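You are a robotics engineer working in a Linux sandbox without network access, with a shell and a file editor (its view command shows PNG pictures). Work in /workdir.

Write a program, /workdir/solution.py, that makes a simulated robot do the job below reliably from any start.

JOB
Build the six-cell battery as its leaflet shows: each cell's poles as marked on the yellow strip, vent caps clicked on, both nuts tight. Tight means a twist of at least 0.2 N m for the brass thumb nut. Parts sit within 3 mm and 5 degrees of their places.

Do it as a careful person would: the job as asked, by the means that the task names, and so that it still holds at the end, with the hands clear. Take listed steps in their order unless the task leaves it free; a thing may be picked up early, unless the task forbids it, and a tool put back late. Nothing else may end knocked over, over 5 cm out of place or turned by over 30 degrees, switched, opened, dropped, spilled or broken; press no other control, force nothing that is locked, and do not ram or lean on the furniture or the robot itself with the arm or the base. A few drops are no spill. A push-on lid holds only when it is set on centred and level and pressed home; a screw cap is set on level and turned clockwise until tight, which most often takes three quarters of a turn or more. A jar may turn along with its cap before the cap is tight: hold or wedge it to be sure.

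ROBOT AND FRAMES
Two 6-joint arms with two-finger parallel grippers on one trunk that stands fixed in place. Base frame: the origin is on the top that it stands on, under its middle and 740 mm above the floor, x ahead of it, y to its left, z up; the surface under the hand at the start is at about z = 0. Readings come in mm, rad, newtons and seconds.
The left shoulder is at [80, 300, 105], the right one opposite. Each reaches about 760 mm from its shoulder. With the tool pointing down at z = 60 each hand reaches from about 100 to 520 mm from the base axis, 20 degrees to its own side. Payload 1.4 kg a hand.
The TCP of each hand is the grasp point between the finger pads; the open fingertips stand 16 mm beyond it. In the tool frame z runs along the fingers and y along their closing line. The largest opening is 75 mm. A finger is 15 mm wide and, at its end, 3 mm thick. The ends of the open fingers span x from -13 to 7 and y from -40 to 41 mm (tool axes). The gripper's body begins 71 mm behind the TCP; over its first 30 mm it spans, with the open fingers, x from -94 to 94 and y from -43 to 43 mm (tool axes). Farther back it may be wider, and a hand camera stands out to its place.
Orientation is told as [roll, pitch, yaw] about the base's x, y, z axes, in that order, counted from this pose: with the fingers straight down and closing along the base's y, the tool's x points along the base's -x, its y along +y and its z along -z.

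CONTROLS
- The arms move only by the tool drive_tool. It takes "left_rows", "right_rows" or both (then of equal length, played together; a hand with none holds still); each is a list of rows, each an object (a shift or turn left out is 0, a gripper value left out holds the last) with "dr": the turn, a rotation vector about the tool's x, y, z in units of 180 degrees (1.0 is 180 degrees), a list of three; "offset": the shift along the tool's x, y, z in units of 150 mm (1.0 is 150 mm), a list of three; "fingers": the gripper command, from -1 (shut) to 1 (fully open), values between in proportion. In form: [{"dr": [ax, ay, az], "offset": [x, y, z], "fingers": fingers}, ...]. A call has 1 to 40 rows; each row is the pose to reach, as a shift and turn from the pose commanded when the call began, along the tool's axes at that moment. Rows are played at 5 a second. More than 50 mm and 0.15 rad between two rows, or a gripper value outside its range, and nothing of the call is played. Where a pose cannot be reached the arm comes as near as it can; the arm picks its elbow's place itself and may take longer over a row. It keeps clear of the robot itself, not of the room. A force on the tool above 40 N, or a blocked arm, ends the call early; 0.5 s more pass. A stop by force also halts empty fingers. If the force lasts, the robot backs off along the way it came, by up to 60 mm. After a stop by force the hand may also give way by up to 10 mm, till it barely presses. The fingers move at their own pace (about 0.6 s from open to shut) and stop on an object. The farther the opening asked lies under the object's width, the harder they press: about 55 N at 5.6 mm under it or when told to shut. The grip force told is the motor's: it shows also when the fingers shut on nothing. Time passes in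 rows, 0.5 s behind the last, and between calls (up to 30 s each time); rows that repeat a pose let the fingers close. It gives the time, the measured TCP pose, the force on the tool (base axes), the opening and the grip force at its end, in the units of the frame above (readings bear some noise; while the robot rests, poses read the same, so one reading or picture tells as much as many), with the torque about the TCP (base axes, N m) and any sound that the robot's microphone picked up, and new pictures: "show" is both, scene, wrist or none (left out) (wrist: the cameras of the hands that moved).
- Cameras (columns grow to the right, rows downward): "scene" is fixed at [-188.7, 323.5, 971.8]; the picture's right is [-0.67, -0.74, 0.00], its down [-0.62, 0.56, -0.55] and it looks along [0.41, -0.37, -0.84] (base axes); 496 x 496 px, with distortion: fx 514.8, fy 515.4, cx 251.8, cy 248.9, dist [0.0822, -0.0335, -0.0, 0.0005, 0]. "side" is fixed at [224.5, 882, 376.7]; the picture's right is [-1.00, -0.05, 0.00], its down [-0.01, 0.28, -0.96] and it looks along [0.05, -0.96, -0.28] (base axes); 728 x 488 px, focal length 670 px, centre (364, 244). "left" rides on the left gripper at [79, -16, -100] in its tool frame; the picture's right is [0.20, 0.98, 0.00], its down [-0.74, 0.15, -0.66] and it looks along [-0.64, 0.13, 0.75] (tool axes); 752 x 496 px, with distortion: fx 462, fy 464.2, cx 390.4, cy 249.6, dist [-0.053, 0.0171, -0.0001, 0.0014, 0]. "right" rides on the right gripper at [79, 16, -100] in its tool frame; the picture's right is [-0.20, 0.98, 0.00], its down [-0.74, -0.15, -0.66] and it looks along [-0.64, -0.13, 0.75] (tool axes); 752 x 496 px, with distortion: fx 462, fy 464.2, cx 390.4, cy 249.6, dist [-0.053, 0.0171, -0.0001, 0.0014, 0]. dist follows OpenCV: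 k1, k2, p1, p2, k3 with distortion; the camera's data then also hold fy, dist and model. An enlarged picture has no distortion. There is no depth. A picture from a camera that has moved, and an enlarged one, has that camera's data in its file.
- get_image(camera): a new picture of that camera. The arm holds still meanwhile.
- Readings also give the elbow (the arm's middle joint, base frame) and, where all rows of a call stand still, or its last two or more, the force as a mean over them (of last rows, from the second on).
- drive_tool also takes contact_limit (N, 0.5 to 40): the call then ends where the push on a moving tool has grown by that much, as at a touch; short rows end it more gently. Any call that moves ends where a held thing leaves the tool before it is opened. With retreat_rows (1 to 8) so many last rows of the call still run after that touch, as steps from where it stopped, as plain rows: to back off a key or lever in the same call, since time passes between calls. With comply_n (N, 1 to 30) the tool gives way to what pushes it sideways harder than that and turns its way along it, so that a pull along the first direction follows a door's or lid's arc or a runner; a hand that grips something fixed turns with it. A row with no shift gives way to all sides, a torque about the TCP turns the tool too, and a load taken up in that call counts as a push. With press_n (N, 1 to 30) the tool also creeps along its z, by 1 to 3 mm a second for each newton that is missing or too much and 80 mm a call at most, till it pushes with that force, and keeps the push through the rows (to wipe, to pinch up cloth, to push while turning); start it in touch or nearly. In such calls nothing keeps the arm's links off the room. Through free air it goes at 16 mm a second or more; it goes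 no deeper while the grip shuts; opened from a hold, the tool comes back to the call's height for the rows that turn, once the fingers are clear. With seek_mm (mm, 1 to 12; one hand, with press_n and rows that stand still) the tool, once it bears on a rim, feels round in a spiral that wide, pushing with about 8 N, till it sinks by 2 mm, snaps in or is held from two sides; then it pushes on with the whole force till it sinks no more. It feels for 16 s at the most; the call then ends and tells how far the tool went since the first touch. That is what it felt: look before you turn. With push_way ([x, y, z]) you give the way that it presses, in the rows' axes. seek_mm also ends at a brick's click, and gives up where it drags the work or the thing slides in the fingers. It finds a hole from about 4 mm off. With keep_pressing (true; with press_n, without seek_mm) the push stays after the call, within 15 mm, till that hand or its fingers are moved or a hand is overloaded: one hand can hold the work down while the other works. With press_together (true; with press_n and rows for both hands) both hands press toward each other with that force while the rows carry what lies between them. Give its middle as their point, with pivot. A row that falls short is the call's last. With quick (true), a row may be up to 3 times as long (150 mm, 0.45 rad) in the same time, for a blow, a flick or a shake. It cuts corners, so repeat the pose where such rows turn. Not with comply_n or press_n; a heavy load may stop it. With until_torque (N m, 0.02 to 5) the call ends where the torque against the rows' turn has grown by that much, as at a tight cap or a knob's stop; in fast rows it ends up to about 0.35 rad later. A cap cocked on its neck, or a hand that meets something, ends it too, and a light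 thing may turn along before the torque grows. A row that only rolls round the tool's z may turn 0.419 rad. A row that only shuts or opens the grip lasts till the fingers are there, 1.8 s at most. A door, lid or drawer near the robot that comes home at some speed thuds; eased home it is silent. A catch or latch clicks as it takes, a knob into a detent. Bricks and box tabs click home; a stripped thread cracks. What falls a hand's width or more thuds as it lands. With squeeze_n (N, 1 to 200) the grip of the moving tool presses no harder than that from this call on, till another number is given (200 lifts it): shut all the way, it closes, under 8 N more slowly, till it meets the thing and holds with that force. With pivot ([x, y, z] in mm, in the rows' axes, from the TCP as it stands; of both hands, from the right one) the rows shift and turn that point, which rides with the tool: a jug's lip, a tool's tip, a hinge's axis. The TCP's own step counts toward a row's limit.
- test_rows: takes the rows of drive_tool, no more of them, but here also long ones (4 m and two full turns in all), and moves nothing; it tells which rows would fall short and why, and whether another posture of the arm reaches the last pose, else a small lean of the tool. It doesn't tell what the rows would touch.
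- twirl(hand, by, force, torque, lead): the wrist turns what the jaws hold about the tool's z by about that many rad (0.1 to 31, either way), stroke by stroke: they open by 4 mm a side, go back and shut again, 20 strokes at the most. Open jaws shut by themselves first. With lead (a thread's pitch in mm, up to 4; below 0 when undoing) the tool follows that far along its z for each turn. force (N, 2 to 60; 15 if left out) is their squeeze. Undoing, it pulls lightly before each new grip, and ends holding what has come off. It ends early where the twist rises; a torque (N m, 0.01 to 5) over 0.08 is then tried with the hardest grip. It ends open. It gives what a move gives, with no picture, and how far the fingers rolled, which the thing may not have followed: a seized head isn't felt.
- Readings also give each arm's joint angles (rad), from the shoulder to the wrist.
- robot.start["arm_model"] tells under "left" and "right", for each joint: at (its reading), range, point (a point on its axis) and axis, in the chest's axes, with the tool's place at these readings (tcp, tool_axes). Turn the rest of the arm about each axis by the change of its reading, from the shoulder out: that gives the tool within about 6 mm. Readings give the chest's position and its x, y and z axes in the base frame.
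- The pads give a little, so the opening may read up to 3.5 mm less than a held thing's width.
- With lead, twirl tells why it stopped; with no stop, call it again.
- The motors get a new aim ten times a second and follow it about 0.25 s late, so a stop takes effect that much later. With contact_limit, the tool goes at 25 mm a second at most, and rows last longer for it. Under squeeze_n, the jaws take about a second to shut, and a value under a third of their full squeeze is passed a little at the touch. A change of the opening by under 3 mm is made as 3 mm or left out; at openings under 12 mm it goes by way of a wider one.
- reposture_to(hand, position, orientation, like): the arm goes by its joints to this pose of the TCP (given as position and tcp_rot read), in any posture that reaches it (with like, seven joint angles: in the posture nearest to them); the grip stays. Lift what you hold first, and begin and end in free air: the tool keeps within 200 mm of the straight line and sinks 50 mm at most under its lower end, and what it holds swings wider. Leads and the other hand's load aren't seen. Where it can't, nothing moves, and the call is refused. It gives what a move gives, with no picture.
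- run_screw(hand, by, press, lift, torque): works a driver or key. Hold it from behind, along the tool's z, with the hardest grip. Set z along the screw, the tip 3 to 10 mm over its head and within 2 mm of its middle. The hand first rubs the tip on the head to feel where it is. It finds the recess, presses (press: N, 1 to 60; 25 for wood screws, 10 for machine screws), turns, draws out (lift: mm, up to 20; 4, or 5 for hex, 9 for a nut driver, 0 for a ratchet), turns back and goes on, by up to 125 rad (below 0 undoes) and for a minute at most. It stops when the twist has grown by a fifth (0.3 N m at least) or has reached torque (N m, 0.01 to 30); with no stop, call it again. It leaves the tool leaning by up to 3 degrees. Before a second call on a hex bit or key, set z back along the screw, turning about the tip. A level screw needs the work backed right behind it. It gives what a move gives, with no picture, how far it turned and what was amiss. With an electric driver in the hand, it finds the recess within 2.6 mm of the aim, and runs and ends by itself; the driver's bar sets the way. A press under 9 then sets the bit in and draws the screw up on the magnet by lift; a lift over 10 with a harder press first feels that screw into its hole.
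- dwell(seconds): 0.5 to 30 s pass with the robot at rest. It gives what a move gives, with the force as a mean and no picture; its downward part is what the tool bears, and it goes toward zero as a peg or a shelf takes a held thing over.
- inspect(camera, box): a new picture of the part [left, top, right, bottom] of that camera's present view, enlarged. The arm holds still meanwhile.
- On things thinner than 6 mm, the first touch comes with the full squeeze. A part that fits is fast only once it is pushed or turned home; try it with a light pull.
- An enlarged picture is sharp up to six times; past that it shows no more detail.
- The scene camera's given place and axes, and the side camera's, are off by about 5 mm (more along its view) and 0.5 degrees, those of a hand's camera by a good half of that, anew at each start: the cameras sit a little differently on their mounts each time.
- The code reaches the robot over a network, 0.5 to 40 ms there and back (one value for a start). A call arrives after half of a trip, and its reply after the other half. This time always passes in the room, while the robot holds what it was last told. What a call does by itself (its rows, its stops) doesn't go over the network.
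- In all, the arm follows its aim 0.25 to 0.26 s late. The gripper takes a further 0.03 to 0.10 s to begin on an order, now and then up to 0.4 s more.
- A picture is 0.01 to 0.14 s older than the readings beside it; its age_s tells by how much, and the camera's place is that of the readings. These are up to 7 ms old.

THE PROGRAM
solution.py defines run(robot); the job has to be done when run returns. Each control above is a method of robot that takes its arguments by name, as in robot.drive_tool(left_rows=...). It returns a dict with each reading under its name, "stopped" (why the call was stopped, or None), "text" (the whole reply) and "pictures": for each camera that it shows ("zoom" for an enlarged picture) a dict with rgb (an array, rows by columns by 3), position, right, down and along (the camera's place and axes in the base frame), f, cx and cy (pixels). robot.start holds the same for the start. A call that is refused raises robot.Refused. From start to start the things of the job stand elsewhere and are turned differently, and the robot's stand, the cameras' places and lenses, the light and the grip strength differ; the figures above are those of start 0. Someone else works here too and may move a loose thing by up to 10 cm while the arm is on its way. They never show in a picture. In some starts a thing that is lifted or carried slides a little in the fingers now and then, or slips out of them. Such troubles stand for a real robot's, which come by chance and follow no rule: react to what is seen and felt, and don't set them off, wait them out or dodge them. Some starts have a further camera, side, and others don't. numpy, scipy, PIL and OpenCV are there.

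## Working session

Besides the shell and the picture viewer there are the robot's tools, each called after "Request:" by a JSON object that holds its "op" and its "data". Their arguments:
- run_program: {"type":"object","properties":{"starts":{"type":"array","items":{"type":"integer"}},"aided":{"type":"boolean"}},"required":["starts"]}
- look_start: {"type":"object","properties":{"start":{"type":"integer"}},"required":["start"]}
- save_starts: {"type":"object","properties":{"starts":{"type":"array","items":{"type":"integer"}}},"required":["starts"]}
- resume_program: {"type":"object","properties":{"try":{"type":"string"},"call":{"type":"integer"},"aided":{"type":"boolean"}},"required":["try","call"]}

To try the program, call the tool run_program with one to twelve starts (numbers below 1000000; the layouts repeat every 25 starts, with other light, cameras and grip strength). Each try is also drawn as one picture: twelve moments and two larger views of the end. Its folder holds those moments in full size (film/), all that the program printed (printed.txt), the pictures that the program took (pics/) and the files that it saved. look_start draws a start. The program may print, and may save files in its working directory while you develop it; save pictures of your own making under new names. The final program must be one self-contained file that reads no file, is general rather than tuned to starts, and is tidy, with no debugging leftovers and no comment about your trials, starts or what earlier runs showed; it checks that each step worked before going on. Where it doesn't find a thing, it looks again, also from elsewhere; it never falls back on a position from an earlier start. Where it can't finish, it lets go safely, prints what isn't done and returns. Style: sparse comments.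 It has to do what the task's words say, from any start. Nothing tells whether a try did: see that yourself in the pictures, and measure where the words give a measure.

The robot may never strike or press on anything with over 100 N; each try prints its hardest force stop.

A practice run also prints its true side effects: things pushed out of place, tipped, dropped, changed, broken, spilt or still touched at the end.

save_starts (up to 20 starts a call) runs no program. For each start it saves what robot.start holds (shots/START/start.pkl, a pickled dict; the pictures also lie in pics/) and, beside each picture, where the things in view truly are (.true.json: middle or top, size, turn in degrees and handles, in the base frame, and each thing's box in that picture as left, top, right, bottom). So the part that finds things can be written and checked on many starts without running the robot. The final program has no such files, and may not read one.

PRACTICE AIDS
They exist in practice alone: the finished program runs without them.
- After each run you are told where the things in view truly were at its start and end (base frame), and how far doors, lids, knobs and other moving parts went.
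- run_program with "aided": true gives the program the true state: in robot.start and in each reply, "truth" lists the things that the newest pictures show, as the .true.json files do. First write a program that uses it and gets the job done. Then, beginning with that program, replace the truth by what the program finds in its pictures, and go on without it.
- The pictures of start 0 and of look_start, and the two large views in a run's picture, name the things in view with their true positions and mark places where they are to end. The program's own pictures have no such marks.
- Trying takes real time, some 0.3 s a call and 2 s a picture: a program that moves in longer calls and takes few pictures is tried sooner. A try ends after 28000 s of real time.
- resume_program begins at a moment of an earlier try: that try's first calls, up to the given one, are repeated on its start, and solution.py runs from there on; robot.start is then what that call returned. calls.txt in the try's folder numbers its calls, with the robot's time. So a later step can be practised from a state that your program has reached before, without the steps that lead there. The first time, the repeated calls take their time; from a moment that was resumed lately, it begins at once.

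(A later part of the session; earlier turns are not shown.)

```bash
cd /workdir; cat src/85_plan.py src/80_rig.py
```

```text
# ---------------------------------------------------------------- ways to hold a part

class Grips:
    """The tool's poses in a part's frame: by closing line (degrees, width, height) and by lean about that line.

    The height is the fingertips' on a part that stands, and the pad's on one that has fallen."""
    # By kind: turns that leave the part alike, the rise that frees the fingers, and the height to lift it by.
    SIZES = dict(cell=(1, 38, 120), cap=(12, 13, 60), link=(2, 17, 65), cover=(2, 20, 70), nut=(12, 12, 60))

    def __init__(self, kind, lines, tilts=(-45, -30, -15, 0, 10, 20, 28, 34, 39, 43), pad=(0.5, 0, 10), fallen=False):
        (turns, self.clear, self.top), self.kind, self.pad, found = self.SIZES[kind], kind, np.array(pad), []
        self.turns = np.array([flat(0, 0, 2 * np.pi * k / turns) for k in range(turns)])
        hand = np.vstack([hand_balls(1), hand_balls(-1)])
        for yaw, width, height in lines:
            for tilt in tilts:
                T = pose(R=spin(2, yaw * DEG) @ spin(1, -tilt * DEG) @ DOWN) @ pose(-self.pad)
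                T[2, 3] += height - (0 if fallen else move(T, FINGER_LINE)[:, 2].min())
                if (box_gaps(move(T, hand[:, :3]), SHAPES[kind].hull) > hand[:, 3] + 3).all():
                    found.append((T, width, 0.0 if fallen else 0.7 * ((tilt - 5) / 30) ** 2, tilt))
        self.poses, self.widths, self.costs, self.tilts = map(np.array, zip(*found))


CELL_LINES, ALL_ROUND = [(0, 52), (90, 32), (180, 52), (270, 32)], np.arange(-180, 180, 7.5)
GRIPS = dict(cell=Grips('cell', [(*line, 68) for line in CELL_LINES], range(-45, 61, 15), (-2, 0, 2)),
             cap=Grips('cap', [(0, 16, 3.5)]),
             link=Grips('link', [(0, 14, 7), (90, 24, 7)]),
             cover=Grips('cover', [(0, 15, 21)], range(-50, 41, 10)),
             nut=Grips('nut', [(0, 25.6, 5)]))
RIGHTING = dict(cell=Grips('cell', [(*line, z) for line in CELL_LINES for z in (76, 48, 20)], range(-120, 121, 15), (0, 0, 7), True),
                cap=Grips('cap', [(0, 16, 8)], ALL_ROUND, (0.5, 0, 12.5), True),
                link=Grips('link', [(0, 14, 14), (90, 24, 15), (90, 58, 2)], ALL_ROUND, (0.5, 0, 12.5), True),
                cover=Grips('cover', [(0, 15, 32)], range(-60, 61, 15), fallen=True),
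                nut=Grips('nut', [(0, 25.6, 9.5)], ALL_ROUND, (0.5, 0, 12.5), True))


COVER_SEAT = FLOOR + COLLAR + LINK_TOP
NUT_SEAT, THREAD_START, THREAD_PITCH, NUT_OPENING = COVER_SEAT + PLATE, 5.5, 1.0, 42.0
# The height over its place at which a part first meets what takes it. A nut's place is where the thread begins.
ENTRY = dict(cell=RIM - FLOOR, cap=NOZZLE - LID, link=POST_TOP - COLLAR, cover=STUD_TOP - COVER_SEAT,
             nut=STUD_TOP - NUT_SEAT - THREAD_START)


class Place:
    def __init__(self, kind, name, holder, T, pockets=()):
        self.kind, self.name, self.holder, self.T, self.pockets = kind, name, holder, T, pockets
        self.entry, self.part, self.tight, self.rest = ENTRY[kind] * (holder is not None), None, False, T

    def base(self):
        return self.holder.part if isinstance(self.holder, Place) else self.holder

    def where(self):
        T = self.T if self.holder is None else self.base().where() @ self.T
        if self.pockets:
            a, b = (move(p.part.where(), (0, self.T[1, 3] * p.T[1, 1], COLLAR)) for p in self.pockets)
            T = pose((a + b) / 2, square(np.c_[unit(b - a), np.cross(T[:3, 2], unit(b - a)), T[:3, 2]]))
        return T

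class Planner:
    TWISTS = np.array([flat(0, 0, a * DEG) for a in range(360, -361, -5)])
    # Tilts from which a part that is let go rights itself.
    TILTS = dict(cell=(0, 10), cap=(0, 10, 20), nut=(0, 10, 18), link=(0, 10, 22), cover=(0,))

    def __init__(self, rig):
        self.arms, self.world, self.space, self.spare = rig.arms, rig.world, rig.space, 8.0

    def rises(self, kind, entry):
        exact = max(entry, GRIPS[kind].clear) + 4
        return np.r_[0, exact / 2, exact, np.linspace(exact, GRIPS[kind].top, 4)[1:]]

    def rate(self, arm, grips, Ts, entry=0.0, skip=None, wanted=True):
        """Costs of holding a part and lifting it, by its pose and by grip. A part in the hand has only the grip that it is in."""
        kind, shape, rises, held = grips.kind, SHAPES[grips.kind], self.rises(grips.kind, entry), skip and skip is arm.held
        poses, widths = (inv(skip.T)[None], np.array([arm.width])) if held else (grips.poses, grips.widths)
        costs, spare = np.full((len(Ts), len(poses)), np.inf), min(4, self.spare) if held else self.spare
        tools = Ts[:, None] @ poses
        room, slant = arm.solve(tools)[1], abs(tools[..., 2, 1])
        s, g = np.nonzero((room > (0.036 if held else 0.06)) & (slant < 0.72) & (tools[..., 2, 2] < -0.2) & wanted)
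        if len(s):
            Q, leans = arm.column(Ts[s], poses[g], rises)
            ok = (leans[:, 2] == 0) & (leans.max(1) < (24 if kind == 'cell' else 50) * DEG) & (abs(np.diff(Q, axis=1)).max((1, 2)) < 0.8)
            s, g, Q, leans = s[ok], g[ok], Q[ok], leans[ok]
        if len(s):
            bulk = shape.bulk - 7 * np.sign(np.round(shape.bulk - shape.middle)) * (grips is RIGHTING[kind])
            load = carry(np.linalg.inv(poses[g]), bulk)[:, None]
            load = np.where((rises > entry + 3)[:, None, None], load, -arm.chain.TIP * 0.8).reshape(Q.size // 6, -1, 3)
            gaps = self.space.gaps(arm, Q.reshape(-1, 6), np.repeat(widths[g] + spare, len(rises)), load, skip)
            gaps = gaps.reshape(len(s), len(rises), -1).min(1)
            cost = 3 * np.exp(-gaps / 5).sum(1) + 6 * np.exp(-arm.chain.room(Q[:, 2]) / 0.06) + 3 * np.exp(-room[s, g] / 0.1)
            cost += leans.max(1) / (15 if kind == 'cell' else 50) / DEG + 6 * slant[s, g]
            costs[s, g] = np.where(gaps.min(1) > spare / 2 - 4, cost, np.inf)
        if kind == 'nut' and entry:
            costs += sum(np.minimum(np.roll(costs, k, 0), 12) / (1 + k) for k in (1, 2, 3)) / 2
        return costs

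    def grips(self, part):
        return (RIGHTING if part.fallen() else GRIPS)[part.kind]

    def at_part(self, arm, part):
        """After failures with a part the costs are stirred, so that other grips get their turn."""
        grips = self.grips(part)
        costs = self.rate(arm, grips, part.where() @ grips.turns, self.sunk(part), part) + grips.costs
        return costs + part.failures * np.random.default_rng([part.failures, arm.side + 1]).uniform(1, 3, costs.shape[1])

    def sunk(self, part):
        """How deep a loose part may sit on or in another one."""
        return ENTRY[part.kind] * (part.where()[2, 3] > 5 and not part.fallen())

    def at_place(self, arm, place, part=None):
        grips = GRIPS[place.kind]
        return self.rate(arm, grips, place.where() @ grips.turns, place.entry, part)

    def sweep(self, arm, T, grasp, nut):
        """Joint angles for turning a nut clockwise from +360 to -360 degrees, and which of them the arm can take."""
        Q, room = arm.solve(T @ self.TWISTS @ grasp)
        free = room > 0.05
        if free.any():
            free[free] = self.space.gaps(arm, Q[free], NUT_OPENING, skip=nut).min(1) > 1
        free[1:] &= ~free[:-1] | (abs(np.diff(Q, axis=0)).max(1) < 0.3)
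        return Q, free

    def stroke(self, nut, T):
        """The arm, and the tool's poses about a nut at T, for the longest turn that can be made in one grip."""
        grips, ways = GRIPS['nut'], []
        for arm in self.arms:
            for grasp, cost in zip(grips.poses, grips.costs):
                free = self.sweep(arm, T, grasp, nut)[1]
                for a, b in np.nonzero(np.diff(np.r_[0, free, 0]))[0].reshape(-1, 2):
                    starts = [i for i in range(a, min(b - 5, a + 6)) if self.open_above(arm, T @ self.TWISTS[i], grasp, nut)]
                    if starts:
                        poses = self.TWISTS[starts[0]:min(b, starts[0] + 34)] @ grasp
                        ways.append((len(poses) - 3 * cost + (abs(arm.q - arm.rest).max() > 0.1), arm, poses))
        if not ways:
            raise Trouble('no way to turn a nut')
        return max(ways, key=lambda way: way[0])[1:]

    def open_above(self, arm, T, grasp, nut):
        Q, leans = arm.column(T[None], grasp[None], np.array([0, 12, 24, 45.0]))
        return leans[0, 2] == 0 and np.isfinite(leans).all() and self.space.gaps(arm, Q[0], NUT_OPENING, skip=nut).min() > 1

    def spots(self, part, count):
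        """Free points of the table for setting a part down, the handiest first."""
        floor, radius = self.world.floor, norm(part.shape.hi[:2])
        bare = cv2.distanceTransform(np.uint8((floor.votes > 0) | (floor.near(part, 25) & (part.holder is None))), cv2.DIST_L2, 5) * floor.STEP
        P = floor.grid[(bare > min(radius, 35) + 10) & (floor.grid[..., 0] > 110) & floor.inside(100)]
        free = np.min([box_gaps(move(inv(t.where()), P + 3 * Z), t.shape.hull) for t in self.world.shown() if t is not part], 0)
        reach = np.max([norm(P - arm.chain.base) for arm in self.arms], 0)
        cost = np.where(free > min(radius, 30) + 18, reach / 60 + 40 / np.maximum(free - min(radius, 30), 1) + (free < 60), np.inf)
        found = []
        while len(found) < count and np.isfinite(cost).any():
            found.append(P[cost.argmin()])
            cost[norm(P - found[-1]) < 35 + 3 * len(found)] = np.inf
        return found

    def stands(self, part, p, upright, tilts=(0,)):
        """Ways to let a part go at p, upright or else lying: its poses, those that it then settles in, and their costs."""
        kind, rng = part.kind, np.random.default_rng([part.moves, part.failures, int(norm(p))])
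        yaws = rng.uniform(0, np.pi) + np.arange(8) * np.pi / 4
        ways = [(part.shape.laid(axis, deg + tilt), part.shape.laid(axis, deg), abs(tilt) / 8)
                for deg in ([0] if upright else FALLEN[kind][1]) for tilt in tilts for axis in FALLEN[kind][0][:4 if deg or tilt else 1]]
        ways = [(flat(*p[:2], yaw) @ T, flat(*p[:2], yaw) @ rest, cost) for T, rest, cost in ways for yaw in yaws]
        Ts, rests, costs = map(np.array, zip(*ways))
        P = carry(rests, part.shape.bulk).reshape(-1, 3)
        for thing in self.world.shown():
            if thing is not part and norm(thing.middle() - p) < thing.shape.size + 2 * part.shape.size + 15:
                costs[box_gaps(move(inv(thing.where()), P), thing.shape.hull).reshape(len(Ts), -1).min(1) < 15] = np.inf
        return Ts, rests, costs

    def there(self, arm, part, grips, Ts, costs, wanted=True):
        """Costs of setting a part down, by pose and by grip."""
        turns = grips.turns[:1]
        if part is arm.held and len(grips.turns) > 1:
            across = grips.turns[:, :3, :3] @ part.T[1, :3]
            turns = grips.turns if len(grips.turns) == 2 else grips.turns[abs(across[:, 1]) > 0.96]
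        elif len(grips.turns) > 1:
            turns = grips.turns[::len(grips.turns) // 2]
        wanted = np.repeat(np.isfinite(costs), len(turns))[:, None] & wanted
        rated = self.rate(arm, grips, (Ts[:, None] @ turns).reshape(-1, 4, 4), 0.0, part, wanted)
        return rated.reshape(len(Ts), len(turns), -1).min(1) + costs[:, None]

    def ends(self, places):
        """What each grip costs at the best of these places. A steep one hides a cell's pocket from the hand's camera."""
        blind = 5 * (GRIPS[places[0].kind].tilts > 45)
        return {arm: np.min([self.at_place(arm, place).min(0) for place in places], 0) + blind for arm in self.arms}

    def afterward(self, part, T, ends):
        """What it costs to go on with a part that has been set down at T."""
        grips, costs = (RIGHTING if lean(T) > 0.1 else GRIPS)[part.kind], [np.inf]
        held = {arm: arm.held for arm in self.arms}
        for arm in self.arms:
            arm.held = None
            if lean(T) > 0.1:
                first = self.rate(arm, grips, T @ grips.turns, skip=part).min(0)
                Ts, _, extra = self.stands(part, move(T, part.shape.middle), True, self.TILTS[part.kind])
                costs.append((first + self.there(arm, part, grips, Ts, extra, np.isfinite(first))).min() + 10)
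            elif np.isfinite(ends[arm]).any():
                costs.append((self.rate(arm, grips, T @ grips.turns, skip=part).min(0) + grips.costs + ends[arm]).min())
            arm.held = held[arm]
        return min(costs)

    def relay(self, arm, part, first, ends, limit=np.inf):
        """The best spot for setting a part down and taking it anew: the whole cost, the spot, and each grip's cost there."""
        best, grips, odd = (limit, None, None), self.grips(part), part.fallen() or part is arm.held
        for upright in (True, False)[:1 + odd]:
            tilts = (0,) if not odd else self.TILTS[part.kind] if upright else (0, 10)
            for p in self.spots(part, 12 if odd else 8):
                Ts, rests, costs = self.stands(part, p, upright, tilts)
                there = self.there(arm, part, grips, Ts, costs, np.isfinite(first))
                sums = (first + there).min(1) + 4 + 3 * part.moves
                for i in np.argsort(sums)[:4 if upright else 2]:
                    if sums[i] + (1 if upright else 14) < best[0]:
                        spot = Place(part.kind, 'a free spot', None, Ts[i])
                        spot.rest = rests[i]
                        cost = sums[i] + min(self.afterward(part, rests[i], ends), 60 + 9 * lean(rests[i]) if odd else np.inf)
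                        best = min(best, (cost, spot, there[i]), key=lambda way: way[0])
            if best[0] < 45:
                break
        return best

    def choose(self, parts, places):
        """The next move: its cost, an arm, a part, the places it may go to, and what each grip costs from there on."""
        idle, ends = {arm: 0.7 * (abs(arm.q - arm.rest).max() < 0.1) for arm in self.arms}, self.ends(places)
        picks = {(arm, part): self.at_part(arm, part).min(0) + idle[arm] for arm in self.arms for part in parts}
        keys = sorted((key for key in picks if np.isfinite(picks[key]).any()), key=lambda key: picks[key].min())
        standing, fallen = ([key for key in keys if key[1].fallen() == down] for down in (False, True))
        ways = [((picks[arm, part] + ends[arm]).min(), arm, part, places, ends[arm]) for arm, part in standing]
        best = min(ways, key=lambda way: way[0], default=(np.inf,) * 5)
        for arm, part in fallen[:3] + standing[:2]:
            urgent = 20 * part.fallen()
            if best[0] + urgent > 9:
                cost, spot, there = self.relay(arm, part, picks[arm, part], ends, best[0] + urgent)
                best = (cost - urgent, arm, part, [spot], there) if spot else best
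        return best


# ---------------------------------------------------------------- moving and looking

class Rig:
    JOINT_SETS = (np.arange(1, 64)[:, None] >> np.arange(6)) & 1
    LANDING, LEAST = np.array([2, 2.5, 2.5, 2.5, 2.5, 2.5]) * 1e-3, 0.003

    def __init__(self, robot):
        self.robot, self.belief, self.heard = robot, Belief(), ''
        self.arms = [Arm(self.belief, robot.start, name) for name in ('left', 'right')]
        self.world = World(self.belief)
        self.space = Space(self.world, self.arms)
        self.frames = {name: View(robot.start['pictures'][name]) for name in ('scene', 'left', 'right')}
        for view in self.frames.values():
            view.level(None, view.clear)
        self.woods = {name: view.wood for name, view in self.frames.items()}
        self.scene = Frame(self.belief, self.frames['scene'].given, spread((6, 6, 10), 0.7))

    def drive(self, arm, C, **options):
        C, self.heard = arm.playable(C), ''
        for rows in np.array_split(C, 1 + (len(C) - 1) // 40):
            try:
                reply = self.robot.drive_tool(**{arm.name + '_rows': arm.rows(rows)}, **options)
            except self.robot.Refused as refusal:
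                raise Trouble(f'a move was refused: {refusal}')
            arm.aimed, self.heard = rows[-1], self.heard + reply['text']
            for each in self.arms:
                each.read(reply)
                if reply['stopped']:
                    each.aimed = each.q.copy()
            if reply['stopped']:
                raise Trouble(f'the {arm.name} arm was stopped: {reply["stopped"]}')
            if 'out of reach' in reply['text']:
                arm.aimed, arm.adrift = arm.q + arm.sag(arm.q), True
                raise Trouble(f'the {arm.name} arm fell short of its aim')
        if arm.held and arm.width < arm.gripped - 4:
            raise Trouble(f'the {arm.held.kind} left the fingers')

    def rebase(self, arm):
        """Rows count from the commanded pose. Where that is in doubt, commands the present one anew."""
        if arm.adrift and self.space.gaps(arm, arm.q, arm.width).min() > 8 and arm.solve(arm.where())[1] > 0.04:
            try:
                reply = self.robot.reposture_to(**arm.posture)
            except self.robot.Refused:
                return
            arm.aimed, arm.bias, arm.adrift = arm.q.copy(), np.zeros(6), False
            arm.read(reply)

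    def glide(self, arm, Q, speed=1.0, free=True):
        Q = arm.paced(Q, speed)
        self.drive(arm, arm.commands(np.vstack([Q, Q[-1]])))
        if free:
            arm.learn_friction(Q[-1] - Q[max(len(Q) - 4, 0)])

    def travel(self, arm, goal, speed=1.0, then=np.zeros((0, 6))):
        other = self.arms[arm is self.arms[0]]
        if abs(other.q - other.rest).max() > 0.1:
            rest, arm.rest = arm.rest, arm.q
            try:
                self.travel(other, other.rest)
            finally:
                arm.rest = rest
        self.rebase(arm)
        Q, allowed = self.space.route(arm, goal)
        self.glide(arm, np.vstack([Q, then]), min(speed, allowed))

    def shut(self, arm, squeeze=200):
        arm.opening = 0.0
        self.drive(arm, [arm.aimed] * (2 + int(arm.width / 25) + 2 * (squeeze < 200)), squeeze_n=squeeze)

    def release(self, arm, opening):
        """Takes all strain off the joints and opens the fingers."""
        self.drive(arm, [arm.q + arm.sag(arm.q)])
        arm.opening = min(opening, 75)
        self.drive(arm, [arm.aimed] * 2)

    def settle(self, arm, goal, point, within, tries=12):
        """Brings a point of the tool to its goal. Joints stick and slip, so as few of them move as will do."""
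        push = np.zeros(6)
        for left in range(tries, -1, -1):
            T, q = arm.where(), arm.q
            miss = np.r_[move(goal, point) - move(T, point), turn_of(goal @ inv(T))] / within
            if norm(miss) < 1 + 0.6 * (1 - left / max(tries, 1)) or not left:
                return norm(miss) < 1.6
            J = adjoint(pose(-T[:3, :3] @ point, T[:3, :3])) @ arm.chain.jacobian(q) / within[:, None]
            Js = J * self.JOINT_SETS[:, None]
            steps = np.linalg.solve(Js.swapaxes(1, 2) @ Js + 30 * np.eye(6), (miss @ Js)[..., None])[..., 0]
            steps = np.sign(steps) * np.maximum(abs(steps), self.LEAST) * self.JOINT_SETS
            steps = np.clip(steps, np.minimum(arm.chain.low + 0.02 - q, 0), np.maximum(arm.chain.high - 0.02 - q, 0))
            step = steps[np.argmin(norm(miss - steps @ J.T) ** 2 + self.JOINT_SETS @ (norm(J.T) * self.LANDING) ** 2)]
            way, rest = np.sign(step), q + arm.sag(q)
            aim = np.where(way, rest + step + way * (arm.band + push), (rest + arm.aimed) / 2)
            aim = np.clip(aim, arm.chain.low + 0.002, arm.chain.high - 0.002)
            self.drive(arm, [aim + way * np.clip(0.009 - abs(step), 0, 1), aim])
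            stuck = (way != 0) & (abs(arm.q - q) < 0.0015)
            push = np.where(stuck, push + 0.003, push * (way == 0))
            arm.learn_friction((arm.q - q) * abs(way))

    def picture(self, arm=None, box=None, fingers=False):
        """A view through that arm's camera, or the scene camera, with the robot taken out."""
        name = arm.name if arm else 'scene'
        reply = self.robot.inspect(camera=name, box=box) if box else self.robot.get_image(camera=name)
        view, eye = View(reply['pictures']['zoom' if box else name], not arm), arm.camera().T if arm else self.scene.T
        if arm and not fingers:
            self.hide_hand(view, arm)
        self.hide_robot(view, eye, arm)
        view.level(self.woods[name], self.world.unhidden(view, eye))
        if not box:
            self.woods[name] = view.wood
        return view

    def hide_robot(self, view, eye, but=None):
        for arm in self.arms:
            if arm is not but:
                P, r = arm.balls(arm.q, arm.width)
                view.hide_balls(move(inv(eye), P[0]), r + 3 + 7 * (r > 12.5))
        view.hide_balls(move(inv(eye), POLE_BALLS[:, :3]), POLE_BALLS[:, 3] + 5)

    def hide_hand(self, view, arm):
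        view.hide(np.array([(x, y, 100) for x in (-200, 200) for y in (35.5, 200)], float))
        for side in (-1, 1):
            for piece in FINGER_PIECES:
                view.hide(move(inv(arm.mount.T), (piece + (0, arm.width / 2, 0)) * (1, side, 1)), 3)

    def take_in(self, view, camera, wanted=(), most=7, seek=True):
        """Updates the world by one picture, and returns the parts that fitted."""
        world = self.world
        good, gone = world.see(view, camera, most, wanted)
        for thing in gone:
            if thing.holder is None and thing.kind != 'leaflet':
                world.forget(thing)
        for thing in wanted[:1]:
            if seek and thing in world.loose(getattr(thing, 'kind', None)) and thing.shape.size < 50 and world.upset(thing.middle()):
                world.rethink(view, camera, thing)
        if seek:
            kinds = [kind for kind in COUNT if kind in world.missing() or (COUNT[kind] > 1 and world.loose(kind))]
            good += world.find(view, camera, kinds)
            world.floor.take(view, camera().T, world.unhidden(view, camera().T))
            for carrier in world.all('carrier'):
                if carrier.fit:
                    world.read_strip(view, camera().T, carrier)
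        return good

    def look(self, arm, *wanted, most=7, seek=True):
        return self.take_in(self.picture(arm), arm.camera, wanted, most, seek)

    def overlook(self, points, *wanted, detail=1.15, seek=True):
        """Looks at these points through the scene camera, in enlarged parts of about that many pixels a millimetre."""
        frame, good = self.frames['scene'], []
        frame.clear[2:-2, 2:-2] = 1
        self.hide_robot(frame, self.scene.T)
        P = move(inv(self.scene.T), points)
        uv = frame.pixels(P)
        left = frame.at(frame.clear, uv) > 0
        while left.sum() > len(points) // 100:
            half = frame.size / 2 * min(1, frame.focal[0] / np.median(P[left, 2]) / detail)
            middles = np.clip(np.r_[uv[left][::1 + left.sum() // 300], [uv[left].mean(0)]][::-1], half, frame.size - half)
            inside = (abs(uv - middles[:, None]) < half - 0.1 * half * (abs(middles[:, None] - frame.size / 2) < frame.size / 2 - half - 1)).all(-1) & left
            best = inside.sum(1).argmax()
            if not inside[best].any():
                break
            view = self.picture(box=[int(v) for v in np.r_[middles[best] - half, middles[best] + half]])
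            good += self.take_in(view, self.scene.guess, wanted, 30, seek)
            left &= ~inside[best]
        return good

    def view_from_above(self, arms, points, weights, facing=None, wanted=()):
        """Takes the best free hand over these points for a look; returns which of them it was to show."""
        options = [(worth * (1 - 0.15 * (abs(arm.q - arm.rest).max() < 0.1)), arm, q, shows) for arm in arms if not arm.held
                   for worth, q, shows in self.space.vantages(arm, self.frames[arm.name], points, weights, facing)]
        for _, arm, q, shows in sorted(options, key=lambda option: -option[0]):
            try:
                self.space.route(arm, q)
            except Trouble:
                continue
            arm.opening = 40.0
            self.travel(arm, q)
            arm.perched = [q, *arm.perched[:8]]
            self.look(arm, *wanted, most=10)
            return shows
        return np.ones(len(points), bool)

    def wake(self):
        """Lifts both hands clear, and finds how their cameras sit by the fingers in view."""
        for arm in self.arms:
            up = np.clip(arm.chain.solve(pose(25 * Z) @ arm.chain.tool(arm.q))[0], arm.chain.low + 0.03, arm.chain.high - 0.03)
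            self.glide(arm, [up, np.r_[up[0], -0.1, 1.45, 1.3, 0, up[5]]])
            for opening, q in ((62.0, np.r_[0, -0.3, 1.6, 1.3, 0, 0]), (40.0, PARK)):
                arm.opening = opening
                self.glide(arm, [q])
                view, guess, blur = self.picture(arm, fingers=True), arm.mount.guess().inv(), spread(0.1, 0.05)
                view.clear[412:] = 0
                fit = Fit(view, finger_shape(arm.width), guess.T, self.belief.cov(guess) + blur)
                if fit.score > 0.55:
                    self.belief.learn(guess, fit.shift, fit.info, blur)
            self.hide_hand(view, arm)
            self.frames[arm.name] = view

    def table(self):
        """Which squares of the table could hold a part."""
        floor = self.world.floor
        reach = np.min([norm(floor.grid[..., :2] - arm.chain.base[:2]) for arm in self.arms], 0)
        return floor.inside(-90) & (reach < 680) & (floor.grid[..., 0] > -50) & (floor.grid[..., 1] < 620)

    def explore(self, done, looks=16):
        """Looks about, from above and through the scene camera, till done() holds."""
        world, floor = self.world, self.world.floor
        tried = np.ones(floor.votes.shape)
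        for n in range(looks):
            if done():
                return True
            tall = int('cell' in world.missing() and not world.upsets)
            if n == 6:
                world.upsets += [(middle, 1000) for middle, _ in world.upsets[-1:]]
            apart = np.min([norm(floor.grid - t.where()[:3, 3]) for t in world.shown() if t.kind != 'leaflet'] + [200 + 0 * tried], 0)
            weights = self.table() * tried * np.exp(-1.2 * floor.searched[tall] - np.maximum(apart - 100, 0) / 40)
            weights *= np.where((floor.votes < 0) & (floor.apart < 15), 0.2, 1) * np.where(floor.inside(0), 1, 0.3)
            for middle, _ in world.upsets[-3:]:
                weights += 3 * self.table() * tried ** 2 * np.exp(-(norm(floor.grid[..., :2] - middle) / 110) ** 2)
            for thing in world.shown():
                weights[floor.near(thing, 12)] = 0
            some = np.zeros(tried.shape, bool)
            some[n % 3::3, n // 3 % 3::3] = True
            some &= weights >= max(np.sort(weights[some])[-250], 1e-9)
            shown = np.zeros(some.shape, np.uint8)
            shown[some] = self.view_from_above(self.arms, floor.grid[some] + (10, LID)[tall] * Z, weights[some])
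            tried *= np.where(cv2.dilate(shown, np.ones((3, 3))), 0.5, 1)
            if n % 5 == 2 and not done():
                self.overlook(floor.grid[self.table() & (apart < 190) & ((floor.searched[tall] < 1) | (n > 2))])
        return done()

    def survey(self):
        world = self.world
        self.wake()
        self.take_in(self.picture(), self.scene.guess)
        self.overlook(world.floor.grid[self.table()])
        for arm in self.arms:
            seen = {}
            for _ in range(3):
                marks = [(t, move(t.where(), (x, 0, 20))) for t in world.shown() if t.kind != 'leaflet'
                         for x in ((-130, -45, 45, 130) if t.kind == 'carrier' else [0])]
                if marks:
                    weights = np.array([(2 if t.kind in ('cell', 'carrier') else 1) * 0.5 ** seen.get(t, 0) for t, _ in marks])
                    self.view_from_above([arm], np.array([p for _, p in marks]), weights)
                    seen = {t: seen.get(t, 0) + (t.fit is not None) for t in world.shown()}
        self.explore(lambda: not {'carrier', 'cell'} & set(world.missing()))
```

```bash
cd /workdir; cat src/60_world.py src/70_space.py
```

```text
# ---------------------------------------------------------------- the table and what stands on it

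COUNT = dict(leaflet=1, carrier=1, cell=6, cover=1, link=5, cap=6, nut=2)
WEIGHT = dict(cell=1.5, cover=0.8, link=0.2, cap=0.02, nut=0.5)
# To find a part: its telling stuff, the least area of that (mm2), turns to try, how far to look round it, in what steps.
CLUES = dict(leaflet=(PAPER, 9000, np.arange(-24, 25, 8), (70, 130), 14), carrier=(BLUE, 2500, np.arange(0, 180, 8), (100, 20), 10),
             cell=(RED, 120, np.arange(0, 360, 20), (8, 8), 4), cover=(BLACK, 450, np.arange(0, 180, 9), (30, 6), 6),
             link=(ORANGE, 90, np.arange(0, 180, 15), (5, 5), 2.5), cap=(YELLOW, 60, [0], (4, 4), 2),
             nut=(BRASS, 100, [0], (8, 8), 2))
# How a part that has fallen over can lie on the table: the axes that it tips about, and the angles.
FALLEN = dict(cell=([X, -X, Y, -Y], [90]), cap=([Y], [90, 180]), nut=([Y], [47, 90, 180]), link=([X], [90, 180]), cover=([X], [120]))


def tipped(kind, angles):
    return [SHAPES[kind].laid(axis, deg) for deg in angles for axis in FALLEN[kind][0][:4 if deg else 1]]


def corners(box):
    return np.array([(x, y, z) for x in box[[0, 3]] for y in box[[1, 4]] for z in box[[2, 5]]])


class Thing(Frame):
    """A part. Its pose counts from its holder: a hand, another part, or (None) the table."""

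    def __init__(self, belief, kind, T, cov):
        super().__init__(belief, T, cov)
        self.kind, self.shape, self.holder, self.lost, self.fit = kind, SHAPES[kind], None, False, None
        self.failures = self.moves = self.sightings = self.misses = 0

    def guess(self):
        return super().guess() if self.holder is None else self.holder.guess() @ super().guess()

    def where(self):
        return self.T if self.holder is None else self.holder.where() @ self.T

    def pass_to(self, holder):
        self.become(self.guess() if holder is None else holder.guess().inv() @ self.guess())
        self.holder = holder

    def middle(self):
        return move(self.where(), self.shape.middle)

    def fallen(self):
        return lean(self.where()) > 20 * DEG

    def resting(self, mm, deg, up=0.05, tilt=0.05):
        """The covariance of a part that may have slid and turned on the table."""
        A = adjoint(inv(self.where()) @ pose(self.middle()))
        return A @ spread((mm, mm, up), (tilt, tilt, deg)) @ A.T

    def sliding(self, mm, deg):
        """The covariance of a held part that may have slid between the fingers."""
        A = adjoint(inv(self.T) @ pose(6 * Z))
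        return A @ spread((mm, 1, mm), (3, deg, 3)) @ A.T


class Floor:
    """Which squares of the table have been seen bare, or covered by something that is no part."""
    STEP, ORIGIN = 10.0, np.array([-90.0, -900])

    def __init__(self):
        self.grid = np.dstack([np.moveaxis(np.indices((88, 180)), 0, -1) * self.STEP + self.ORIGIN, np.zeros((88, 180))])
        self.votes, self.searched = np.zeros((88, 180)), np.zeros((2, 88, 180))
        self.lo, self.hi = np.array([-999, -440.0]), np.array([600, 440.0])
        self.survey()

    def at(self, layer, P):
        i = np.clip(np.rint((P[..., :2] - self.ORIGIN) / self.STEP), 0, np.array(layer.shape) - 1).astype(int)
        return layer[i[..., 0], i[..., 1]]

    def inside(self, mm):
        return ((self.grid[..., :2] > self.lo + mm) & (self.grid[..., :2] < self.hi - mm)).all(-1)

    def near(self, thing, mm):
        middle, size, angle = cv2.minAreaRect(np.float32(move(thing.where(), thing.shape.bulk)[:, :2]))
        P = move(inv(flat(*middle, angle * DEG)), self.grid)[..., :2]
        return norm(np.maximum(abs(P) - np.array(size) / 2, 0)) < mm

    def take(self, view, eye, unhidden):
        P = move(inv(eye), self.grid)
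        uv, coarse = view.pixels(P), norm(P) / view.focal[0]
        seen = (P[..., 2] > 30) & (view.at(unhidden, uv) > 0) & (norm(P) < 4 * eye[2, 3]) & (coarse < 6)
        t = tint(view.at(view.rgb, uv))
        wood = (abs(t[..., 0] - 0.225) < 0.06) & (abs(t[..., 1] - 0.47) < 0.115) & (t[..., 2] > -1.1)
        self.votes = np.clip(self.votes + seen * np.where(wood, 1.5, -1), -2, 3)
        free = cv2.erode(unhidden, np.ones((15, 15)))
        for searched, height in zip(self.searched, (10, LID)):
            P = move(inv(eye), self.grid + height * Z)
            sharp = np.clip(1.9 - norm(P) / view.focal[0], 0, 1) * np.clip(2 * (eye[2, 3] - height) / norm(P), 0, 1)
            searched += (P[..., 2] > 30) * view.at(free, view.pixels(P)) * sharp
        self.survey()

    def survey(self):
        """The table's bounds, beyond which walls may stand, and the heights to keep above."""
        bare = cv2.morphologyEx(np.uint8(self.votes > 0), cv2.MORPH_OPEN, np.ones((3, 3)))
        _, patch, stats, _ = cv2.connectedComponentsWithStats(cv2.dilate(bare, np.ones((7, 7))))
        bare = bare & (stats[patch, 4] > 500)
        if bare.sum() > 500:
            xs, ys = np.nonzero(bare.sum(1) > 7)[0], np.nonzero(bare.sum(0) > 7)[0]
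            self.lo[1], self.hi = min(self.grid[0, ys[0], 1] - 4, -440), np.maximum(self.grid[xs[-1], ys[-1], :2] + 4, (600, 440))
        covered = np.uint8(self.inside(15) & (self.votes < 0) & (self.grid[..., 0] > 180))
        solid = cv2.morphologyEx(covered, cv2.MORPH_OPEN, np.ones((5, 5)))
        self.height = np.where(solid, 100 + 20 * cv2.distanceTransform(solid, cv2.DIST_L2, 3), 0)
        self.apart = np.minimum(cv2.distanceTransform(1 - solid, cv2.DIST_L2, 5), 99) * self.STEP - 5
        self.height = cv2.dilate(self.height, np.ones((9, 9)))


class World:
    def __init__(self, belief):
        self.belief, self.things, self.floor, self.upsets = belief, [], Floor(), []
        self.strip, self.marks = 0.0, np.zeros((2, 6))
        self.scales = {kind: Numbers(belief, np.eye(1) * (0.15 / shape.size) ** 2) for kind, shape in SHAPES.items()}
        self.scales['link'].shift(0.008)

    def all(self, kind):
        return [t for t in self.things if t.kind == kind and not t.lost]

    def loose(self, kind):
        return [t for t in self.all(kind) if t.holder is None]

    def missing(self):
        return [kind for kind, count in COUNT.items() if len(self.all(kind)) < count]

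    def shown(self):
        return [t for t in self.things if not t.lost and not getattr(t.holder, 'lost', False)]

    def forget(self, thing):
        thing.lost = True
        if thing.sightings > 2:
            self.upsets.append((thing.middle()[:2], 250))
        self.floor.searched[:, self.floor.near(thing, 110)] = 0
        if thing.kind != 'carrier':
            self.things.remove(thing)
            thing.drop()

    def upset(self, place):
        """Whether things hereabouts may have fallen over."""
        return any(norm(place[:2] - middle) < radius for middle, radius in self.upsets)

    def others(self, eye, but=None):
        return [(t.shape, inv(eye) @ t.where()) for t in self.shown() if t is not but]

    def fit(self, view, camera, thing, extra=0):
        eye = camera()
        guess = eye.inv() @ thing.guess()
        sight, scale = move(guess.T, thing.shape.key), self.scales[thing.kind]
        far, ray = norm(sight), np.r_[sight @ guess.T[:3, :3], 0, 0, 0]
        guess = Guess(pose(scale.value * sight) @ guess.T, guess.A + np.outer(ray, scale.A))
        blur = spread(far / 900, 0.08 + far / 3000) + np.outer(ray, ray) * (0.2 * far / view.focal[0] / thing.shape.size) ** 2
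        fit = Fit(view, thing.shape, guess.T, self.belief.cov(guess) + blur + extra, self.others(eye.T, thing))
        fit.guess, fit.blur = guess, blur
        fit.good = fit.count >= 20 and fit.surprise < 40 and fit.score > min(0.42 + 0.006 * fit.surprise, 0.52)
        return fit

    def accept(self, thing, fit):
        self.belief.learn(fit.guess, fit.shift, fit.info, fit.blur)
        thing.fit, thing.misses, thing.sightings = fit, 0, thing.sightings + 1

    def see(self, view, camera, most=9, wanted=()):
        """Fits the known things that show. Returns those that fitted and those that are plainly not there."""
        eye, sizes = inv(camera().T), {}
        for thing in self.shown():
            thing.fit = None
            uv = view.pixels(move(eye @ thing.where(), thing.shape.edges[::5, :3]))
            shows = view.at(view.clear, uv) > 0
            if (shows.mean() > 0.1 or thing in wanted and shows.sum() > 3) and (thing.kind != 'leaflet' or view.fixed):
                sizes[thing] = norm(np.ptp(uv[shows], axis=0)) * (1.5 if thing.kind == 'carrier' else 1)
        chosen = sorted(sizes, key=lambda t: (t not in wanted, -sizes[t]))[:most]
        good, failed = [], []
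        for thing in sorted(chosen, key=lambda t: (t.kind == 'leaflet', -sizes[t])):
            if sizes[thing] > 14:
                fit = self.fit(view, camera, thing)
                (good if fit.good else failed).append(thing)
                if fit.good:
                    self.accept(thing, fit)
        gone = []
        for thing in failed:
            fit = self.fit(view, camera, thing)
            ways = ([thing.resting(7, 8 if thing.shape.size < 100 else 3)] if thing.holder is None else
                    [thing.sliding(3, 8), thing.sliding(8, 18)] if isinstance(thing.holder, Arm) else [])
            for wider in ways:
                if not fit.good and fit.share > 0.3:
                    wide = self.fit(view, camera, thing, wider)
                    if wide.good and wide.score > max(0.6, fit.score + 0.1):
                        thing.loosen(wider)
                        fit = wide
            if fit.good:
                self.accept(thing, fit)
                good.append(thing)
            elif fit.share > 0.5 and sizes[thing] > 20:
                thing.misses += 1
                gone += [thing] * bool(fit.score < 0.36 or thing.misses > 3)
        return good, gone

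    def find(self, view, camera, kinds):
        """Looks for parts that aren't known yet, wherever their colour shows."""
        found = []
        for kind in kinds:
            stuff, least = CLUES[kind][:2]
            weight = view.like(stuff)
            if kind in ('leaflet', 'carrier'):
                weight = cv2.morphologyEx(weight, cv2.MORPH_CLOSE, np.ones((5, 5)))
            for uv, area in sorted(zip(*view.spots(weight, 12)), key=lambda spot: -spot[1])[:14 * (len(self.belief.free) > 11)]:
                eye, ray = camera().T, view.rays(uv)
                down = -(eye[:3, :3] @ ray)[2]
                far = (eye[2, 3] - SHAPES[kind].key[2]) / max(down, 1e-3)
                place, area = move(eye, ray * far), area * (far / view.focal[0]) ** 2
                upset = kind in FALLEN and kind in self.missing() and self.upset(place)
                if down < 0.25 or far < 40 or area < least / (1 + upset) or norm(place[:2]) > 950 or place[0] > 740:
                    continue
                if kind != 'leaflet' and (far > 1.6 * view.focal[0] * (1 + SHAPES[kind].size / 40) or area > 25 * least):
                    continue
                hits = [shape.cast(inv(T)[:3, 3], ray[None] @ T[:3, :3], -1.5) for shape, T in self.others(eye)]
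                if any(d[0] < far + (400 if s[0] == stuff else 8) and (s[0] in (stuff, PAPER) or not upset) for d, s in hits):
                    continue
                first = min([d[0] for d, s in hits], default=np.inf)
                thing = self.try_out(view, camera, kind, ray, upset, max(eye[2, 3] - first * down, 0))
                if thing:
                    found.append(self.enter(thing))
                    if COUNT[kind] == 1:
                        break
        return found

    def placings(self, view, eye, kind, ray, rests, height):
        """Poses on that ray in which a part's colours match the picture, the best first."""
        shape, (stuff, _, yaws, reach, step) = SHAPES[kind], CLUES[kind]
        near = [(s, T) for s, T in self.others(eye) if norm(np.cross(ray, move(T, s.middle))) < s.size + 2 * shape.size]
        shifts = np.mgrid[-reach[0]:reach[0] + 1:step, -reach[1]:reach[1] + 1:step].reshape(2, -1).T
        way, tries = eye[:3, :3] @ ray, []

        def onto_ray(yaw, rest, key):
            T = flat(0, 0, yaw * DEG, height)
            key = move(T @ rest, key)
            T[:2, 3] = (eye[:3, 3] + way * (key[2] - eye[2, 3]) / way[2] - key)[:2]
            return T

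        for rest in rests:
            lying = kind in FALLEN and lean(rest) > 0
            for yaw in np.arange(0, 360, np.diff(yaws)[0] if len(yaws) > 1 else 30) if lying and (len(yaws) > 1 or lean(rest) < 3) else yaws:
                T = onto_ray(yaw, rest, shape.key)
                line = Outline(view, shape, inv(eye) @ T @ rest, near, 100, cut=False)
                if len(line.P) > 15 and (line.inner == stuff).sum() > 2 * lying - 1:
                    T = onto_ray(yaw, rest, line.P[line.inner == stuff].mean(0)) if lying else T
                    uv, n, _ = line.project(view, inv(eye) @ T @ rest)
                    spots = view.pixels(move(inv(eye) @ T, move(rest, line.P) + np.c_[shifts, 0 * shifts[:, 0]][:, None]))
                    score = line.match(view, spots, n, max(1.5, 0.6 * step * view.focal[0] / norm(move(T @ rest, shape.key) - eye[:3, 3])))
                    tries += [(score[i], T @ flat(*shifts[i]) @ rest) for i in np.argsort(-score)[:1 + (shape.size > 100)]]
        return [T for score, T in sorted(tries, key=lambda t: -t[0]) if score > 0.4]

    def try_out(self, view, camera, kind, ray, upset=False, height=0.0, least=0.62):
        """A part on that ray that fits the picture, if any. Where things are upset it may lie, lean, or be at that height."""
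        shape, (yaws, _, step), eye = SHAPES[kind], CLUES[kind][2:], camera().T
        groups = [([pose(R=turn(Y * 29 * DEG * (kind == 'leaflet')))], 0, False, 3 if shape.size > 100 else 2)]
        if upset:
            groups += [([rest], 0, False, 2) for rest in tipped(kind, FALLEN[kind][1])]
            groups += [(tipped(kind, (0, 30, 60, 90, 120, 180)), h, True, 6) for h in {0, height * (height > 4)}]
        thing, best = Thing(self.belief, kind, np.eye(4), np.zeros((6, 6))), None
        for rests, h, loose, count in groups:
            handicap = loose * (0.04 if shape.size > 50 else 0.1)
            tries = self.placings(view, eye, kind, ray, rests, h)[:count] if least + handicap < 0.9 else []
            while tries:
                thing.T = tries.pop(0)
                turning = 0.6 * np.diff(yaws)[0] if len(yaws) > 1 else 18 if 0 < lean(thing.T) < 3 else 0.1
                cov = thing.resting(1.2 * step, turning, *(8, 15) * loose) + spread(0, (0, kind == 'leaflet', 0))
                thing.restart(thing.T, cov)
                fit = self.fit(view, camera, thing)
                if loose and fit.score > 0.3:
                    thing.restart(eye @ fit.T, cov := cov / 4)
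                    fit = self.fit(view, camera, thing)
                lowest = move(eye @ fit.T, shape.edges[:, :3])[:, 2].min()
                if fit.good and fit.share > 0.45 and fit.score - handicap > least and (not loose or -5 < lowest < h + 25):
                    best, least = (fit, thing.T, cov), fit.score - handicap + 0.01
                    if kind == 'carrier':
                        tries += [eye @ fit.T @ flat(k * PITCH, 0) for k in (-1, 1)]
        if best is None:
            return thing.drop()
        thing.restart(*best[1:])
        self.accept(thing, best[0])
        return thing

    def rethink(self, view, camera, thing):
        """From afar a small part that has fallen over looks like one that stands; a near picture tells."""
        thing.lost, ray = True, unit(move(inv(camera().T), thing.middle()))
        height = move(thing.where(), thing.shape.bulk)[:, 2].min()
        other = self.try_out(view, camera, thing.kind, ray, True, max(height, 0), max(thing.fit.score + 0.05, 0.62) if thing.fit else 0.62)
        thing.lost = False
        if other and other.where()[:3, 2] @ thing.where()[:3, 2] < 0.94:
            self.forget(thing)
            self.enter(other)
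        elif other:
            other.drop()

    def enter(self, thing):
        """Adds a newly found part; a known one that it overlaps must have been moved."""
        around = self.floor.near(thing, 15 + 0.6 * min(thing.shape.hi[2], 110))
        self.floor.votes[around] = np.maximum(self.floor.votes[around], 0)
        same = [t for t in self.things if t.kind == thing.kind]
        if same and thing.kind == 'carrier':
            flip = flat(0, 0, np.pi * (same[0].T[:2, 0] @ thing.T[:2, 0] < 0))
            same[0].become(thing.guess() @ flip)
            same[0].lost, same[0].fit = False, thing.fit
            thing.drop()
            return same[0]
        apart = lambda other: norm(other.middle() - thing.middle())
        stale = sorted((t for t in same if t.holder is None and t.fit is None), key=apart)
        if stale and (len(same) > COUNT[thing.kind] or apart(stale[0]) < 0.9 * min(thing.shape.hi - thing.shape.lo)):
            self.forget(stale[0])
        self.things.append(thing)
        return thing

    def unhidden(self, view, eye):
        layer = view.clear.copy()
        for thing in self.shown():
            T, shape = inv(eye) @ thing.where(), thing.shape
            for box in shape.hull if thing.kind in ('carrier', 'cover') else [np.r_[shape.lo, shape.hi]]:
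                view.hide(move(T, corners(box)), 3, layer)
        return layer

    def read_strip(self, view, eye, carrier):
        """Counts on which long side the yellow strip shows, and which of its marks are red."""
        ring = 7.6 * np.array([(1, 0, 1), (1, 0, -1), (-1, 0, 1), (-1, 0, -1)]) / 2 ** 0.5
        xs = (np.arange(6) - 2.5) * PITCH
        for k, side in enumerate((-1, 1)):
            marks = np.c_[xs, np.full(6, 31.6 * side), np.full(6, 25.3)]
            P = move(inv(eye) @ carrier.where(), marks[:, None] + np.r_[ring, 16 * np.array([X, -X])])
            rays = unit(P).reshape(-1, 3)
            depth = np.min([s.cast(inv(T)[:3, 3], rays @ T[:3, :3])[0] for s, T in self.others(eye)], 0).reshape(6, 6)
            facing = -side * unit(P) @ (inv(eye) @ carrier.where())[:3, 1]
            uv = view.pixels(P)
            shows = (depth > norm(P) - 2) & (view.at(view.clear, uv) > 0) & (facing * view.focal[0] / norm(P) > 0.2)
            t = tint(view.at(view.rgb, uv))
            yellow = shows * np.clip((t[..., 1] - 0.5) * 4, -1, 1)
            self.strip -= side * yellow[:, 4:].sum()
            self.marks[k] += (shows * np.clip((t[..., 0] - 0.5) * 4, -1, 1))[:, :4].sum(1) * (yellow[:, 4:].sum() > 0)


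# ---------------------------------------------------------------- keeping clear

class Trouble(Exception):
    """A step went wrong; the job can go on from a fresh look."""


def box_gaps(P, boxes):
    d = np.maximum(boxes[:, :3] - P[:, None], P[:, None] - boxes[:, 3:])
    return (norm(np.maximum(d, 0)) + np.minimum(d.max(-1), 0)).min(1)


def ball_gaps(P, middles, radii):
    return (norm(P[:, None] - middles) - radii).min(1)


class Space:
    FAR, MARGINS, UPRIGHT = 40.0, (18, 13, 10, 8, 5), 26 * DEG
    # What the robot keeps clear of round an arm's base plate.
    FOOT = np.array([[-38, -108, -50, 38, 108, 54.0]])

    def __init__(self, world, arms):
        self.world, self.arms = world, arms
        Q = np.random.default_rng(1).uniform((-2.2, -0.9, 0.6, 0.3, -0.5, -1.9), (2.2, 0.8, 2.3, 1.45, 0.5, 1.9), (20000, 6))
        T = arms[0].chain.tool(Q)
        lowest = carry(T, np.array([(0, 0, 16), (105, 0, -100), (-90, 0, -60)]))[..., 2].min(1)
        self.perches = Q[(lowest > 165) & (T[:, 2, 3] < 380) & (T[:, 2, 2] < -0.45) & ((T @ camera_mount(1))[:, 2, 2] < -0.55)]

    def gaps(self, arm, Q, opening, load=None, skip=None):
        """Gaps (mm) to the room and to each part, by row of joint angles. load: carried points in the tool's frame."""
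        P, r = arm.balls(Q, opening)
        hand, big = len(r) - 14, np.nonzero(r[:-14] > 12.5)[0]
        upper = (norm(P[:, :hand, None] - P[:, None, -6:]) - r[-6:]).min(2)
        foot = box_gaps((abs(P[:, :hand] - arm.chain.base * (1, 1, 0))).reshape(-1, 3), self.FOOT).reshape(len(P), -1)
        found = [(np.minimum(upper, foot) - r[:hand]).min(1) - 5]
        r = r + 4 * (r > 12.5)
        if load is not None:
            P, r = np.concatenate([P, carry(arm.where(np.atleast_2d(Q)), load)], 1), np.r_[r, np.zeros(load.shape[-2])]
        floor = self.world.floor
        walls = np.minimum(P[..., :2] - floor.lo, floor.hi - P[..., :2]).min(-1) - 8
        clutter = np.maximum(floor.at(floor.apart, P), P[..., 2] - floor.at(floor.height, P) + 99 * (floor.at(floor.height, P) == 0))
        found += [(a - r).min(1) for a in (P[..., 2] + 5 * (r < 5), walls, clutter)]

        def near(lo, hi, Pl, measure):
            gap = np.full(P.shape[:2], self.FAR)
            close = (np.maximum(lo - Pl, Pl - hi).max(-1) < r + self.FAR)
            if close.any():
                gap[close] = measure(Pl[close]) - np.broadcast_to(r, close.shape)[close]
            found.append(gap.min(1))

        other = self.arms[arm is self.arms[0]]
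        middles, radii = other.balls(other.rest, other.opening)
        big = np.r_[0, len(FINGER_BALLS), big, hand:hand + 14]
        for middles, radii in ((middles[0, big], radii[big] + 15), (POLE_BALLS[:, :3], POLE_BALLS[:, 3] + 5)):
            near(middles.min(0) - 60, middles.max(0) + 60, P, lambda Pl: ball_gaps(Pl, middles, radii))
        lo, hi = P.min((0, 1)) - 90, P.max((0, 1)) + 90
        for thing in self.world.things:
            T, shape = thing.where(), thing.shape
            middle, doubt = move(T, shape.middle), 10 * (thing.kind == 'leaflet')
            if thing is not skip and thing is not arm.held and np.maximum(lo - middle, middle - hi).max() < shape.size:
                near(shape.lo - doubt, shape.hi + doubt, move(inv(T), P), lambda Pl: box_gaps(Pl, shape.hull) - doubt)
        return np.minimum(np.array(found).T, self.FAR)

    def route(self, arm, goal):
        """A path of joint angles to the goal, high where it can be, and the speed that its clearance allows."""
        load = arm.held and move(arm.held.T, arm.held.shape.bulk)
        opening = max(arm.opening, arm.width)
        wet = arm.held and arm.held.kind == 'cell' and max(lean(arm.where(q) @ arm.held.T) for q in (arm.q, goal)) < 40 * DEG
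        ends = self.gaps(arm, np.array([arm.q, goal]), opening, load).min(1) - 1.5
        lowest = np.array([(0, 0, 16)]) if load is None else load
        rng, cruise = np.random.default_rng(2), 20 + (POST_TOP if self.world.all('carrier') else STUD_TOP)

        def lifted(q, back, fold):
            return np.clip(q + (0, -back, fold, -0.5 * fold, 0, 0), arm.chain.low + 0.05, arm.chain.high - 0.05)

        def rated(nodes):
            Q = arm.dense(np.array([arm.q, *nodes, goal]), 0.3)
            Q = arm.levelled(Q) if wet else Q
            T, s = arm.where(Q), arm.lengths(Q)
            low = np.maximum(cruise - carry(T, lowest)[..., 2].min(1), 0)
            tipped = np.arccos(np.clip(T[:, 2, :3] @ arm.held.T[:3, 2], -1, 1)) if wet else 0 * s
            if tipped.max() > max(self.UPRIGHT, tipped[0] + 0.01, tipped[-1] + 0.01) or arm.chain.room(Q).min() < min(0.01, arm.chain.room(arm.q)):
                return np.inf, Q, s
            return s[-1] + 20 * tipped.max() + 0.003 * low[1:] @ norm(np.diff(T[:, :2, 3], axis=0)), Q, s

        lifts = [(0.08, 0), (0.18, 0), (0.3, 0), (0.3, 0.25), (0.5, 0.3), (0.8, 0.7)]
        plain = [[]] + [[lifted(arm.q, *a), lifted(goal, *a)] for a in lifts]
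        plain += [[lifted(q, *a)] for a in lifts for q in (arm.q, goal, (arm.q + goal) / 2)]
        ways, gaps = [], {}
        for batch, margin in enumerate(self.MARGINS):
            drawn = [[lifted(arm.q, *rng.uniform(0, 0.25 * batch, 2) * (1, 0.6)) + rng.normal(0, 0.03 * batch, 6),
                      lifted((arm.q + goal) / 2, *rng.uniform(0, 0.3 * batch, 2)) + rng.normal(0, 0.1 * batch, 6),
                      lifted(goal, *rng.uniform(0, 0.25 * batch, 2) * (1, 0.6)) + rng.normal(0, 0.03 * batch, 6)] for _ in range(35)]
            ways += [way for way in map(rated, drawn if batch else plain) if way[0] < np.inf]
            for cost, Q, s in sorted(ways, key=lambda way: way[0]):
                if cost not in gaps:
                    gaps[cost] = self.gaps(arm, Q, opening, load).min(1)
                if (gaps[cost] >= np.minimum(np.minimum(ends[0] + 0.4 * margin * s, ends[1] + 0.4 * margin * (s[-1] - s)), margin)).all():
                    return Q, margin / self.MARGINS[0]
        raise Trouble(f'no free way for the {arm.name} arm')

    def vantages(self, arm, frame, points, weights, facing=None):
        """High postures from which the hand's camera shows these points well, best first, each with what it shows."""
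        Q = self.perches[(arm.chain.room(self.perches) > 0.05) & (norm(self.perches[:, None] - arm.perched).min(1) > 0.7)]
        eyes = arm.where(Q) @ arm.mount.T
        rays = points - eyes[:, None, :3, 3]
        P, far = rays @ eyes[:, :3, :3], norm(rays)
        shows = (P[..., 2] > 80) & (frame.at(frame.clear, frame.pixels(P) * 1.08 - 0.08 * frame.centre) > 0) & (far < 640)
        worth = shows * np.minimum(1, (330 / far) ** 1.5)
        if facing is not None:
            worth *= np.clip(-(rays * facing).sum(-1) / far, 0, 0.7)
        worth = worth @ weights * (1 - 0.04 * abs(Q - arm.q).max(1))
        order = np.argsort(-worth)[:150]
        order = order[(self.gaps(arm, Q[order], arm.opening).min(1) > 35) & (worth[order] > 0)]
        return [(worth[i], Q[i], shows[i]) for i in order[:4]]
```

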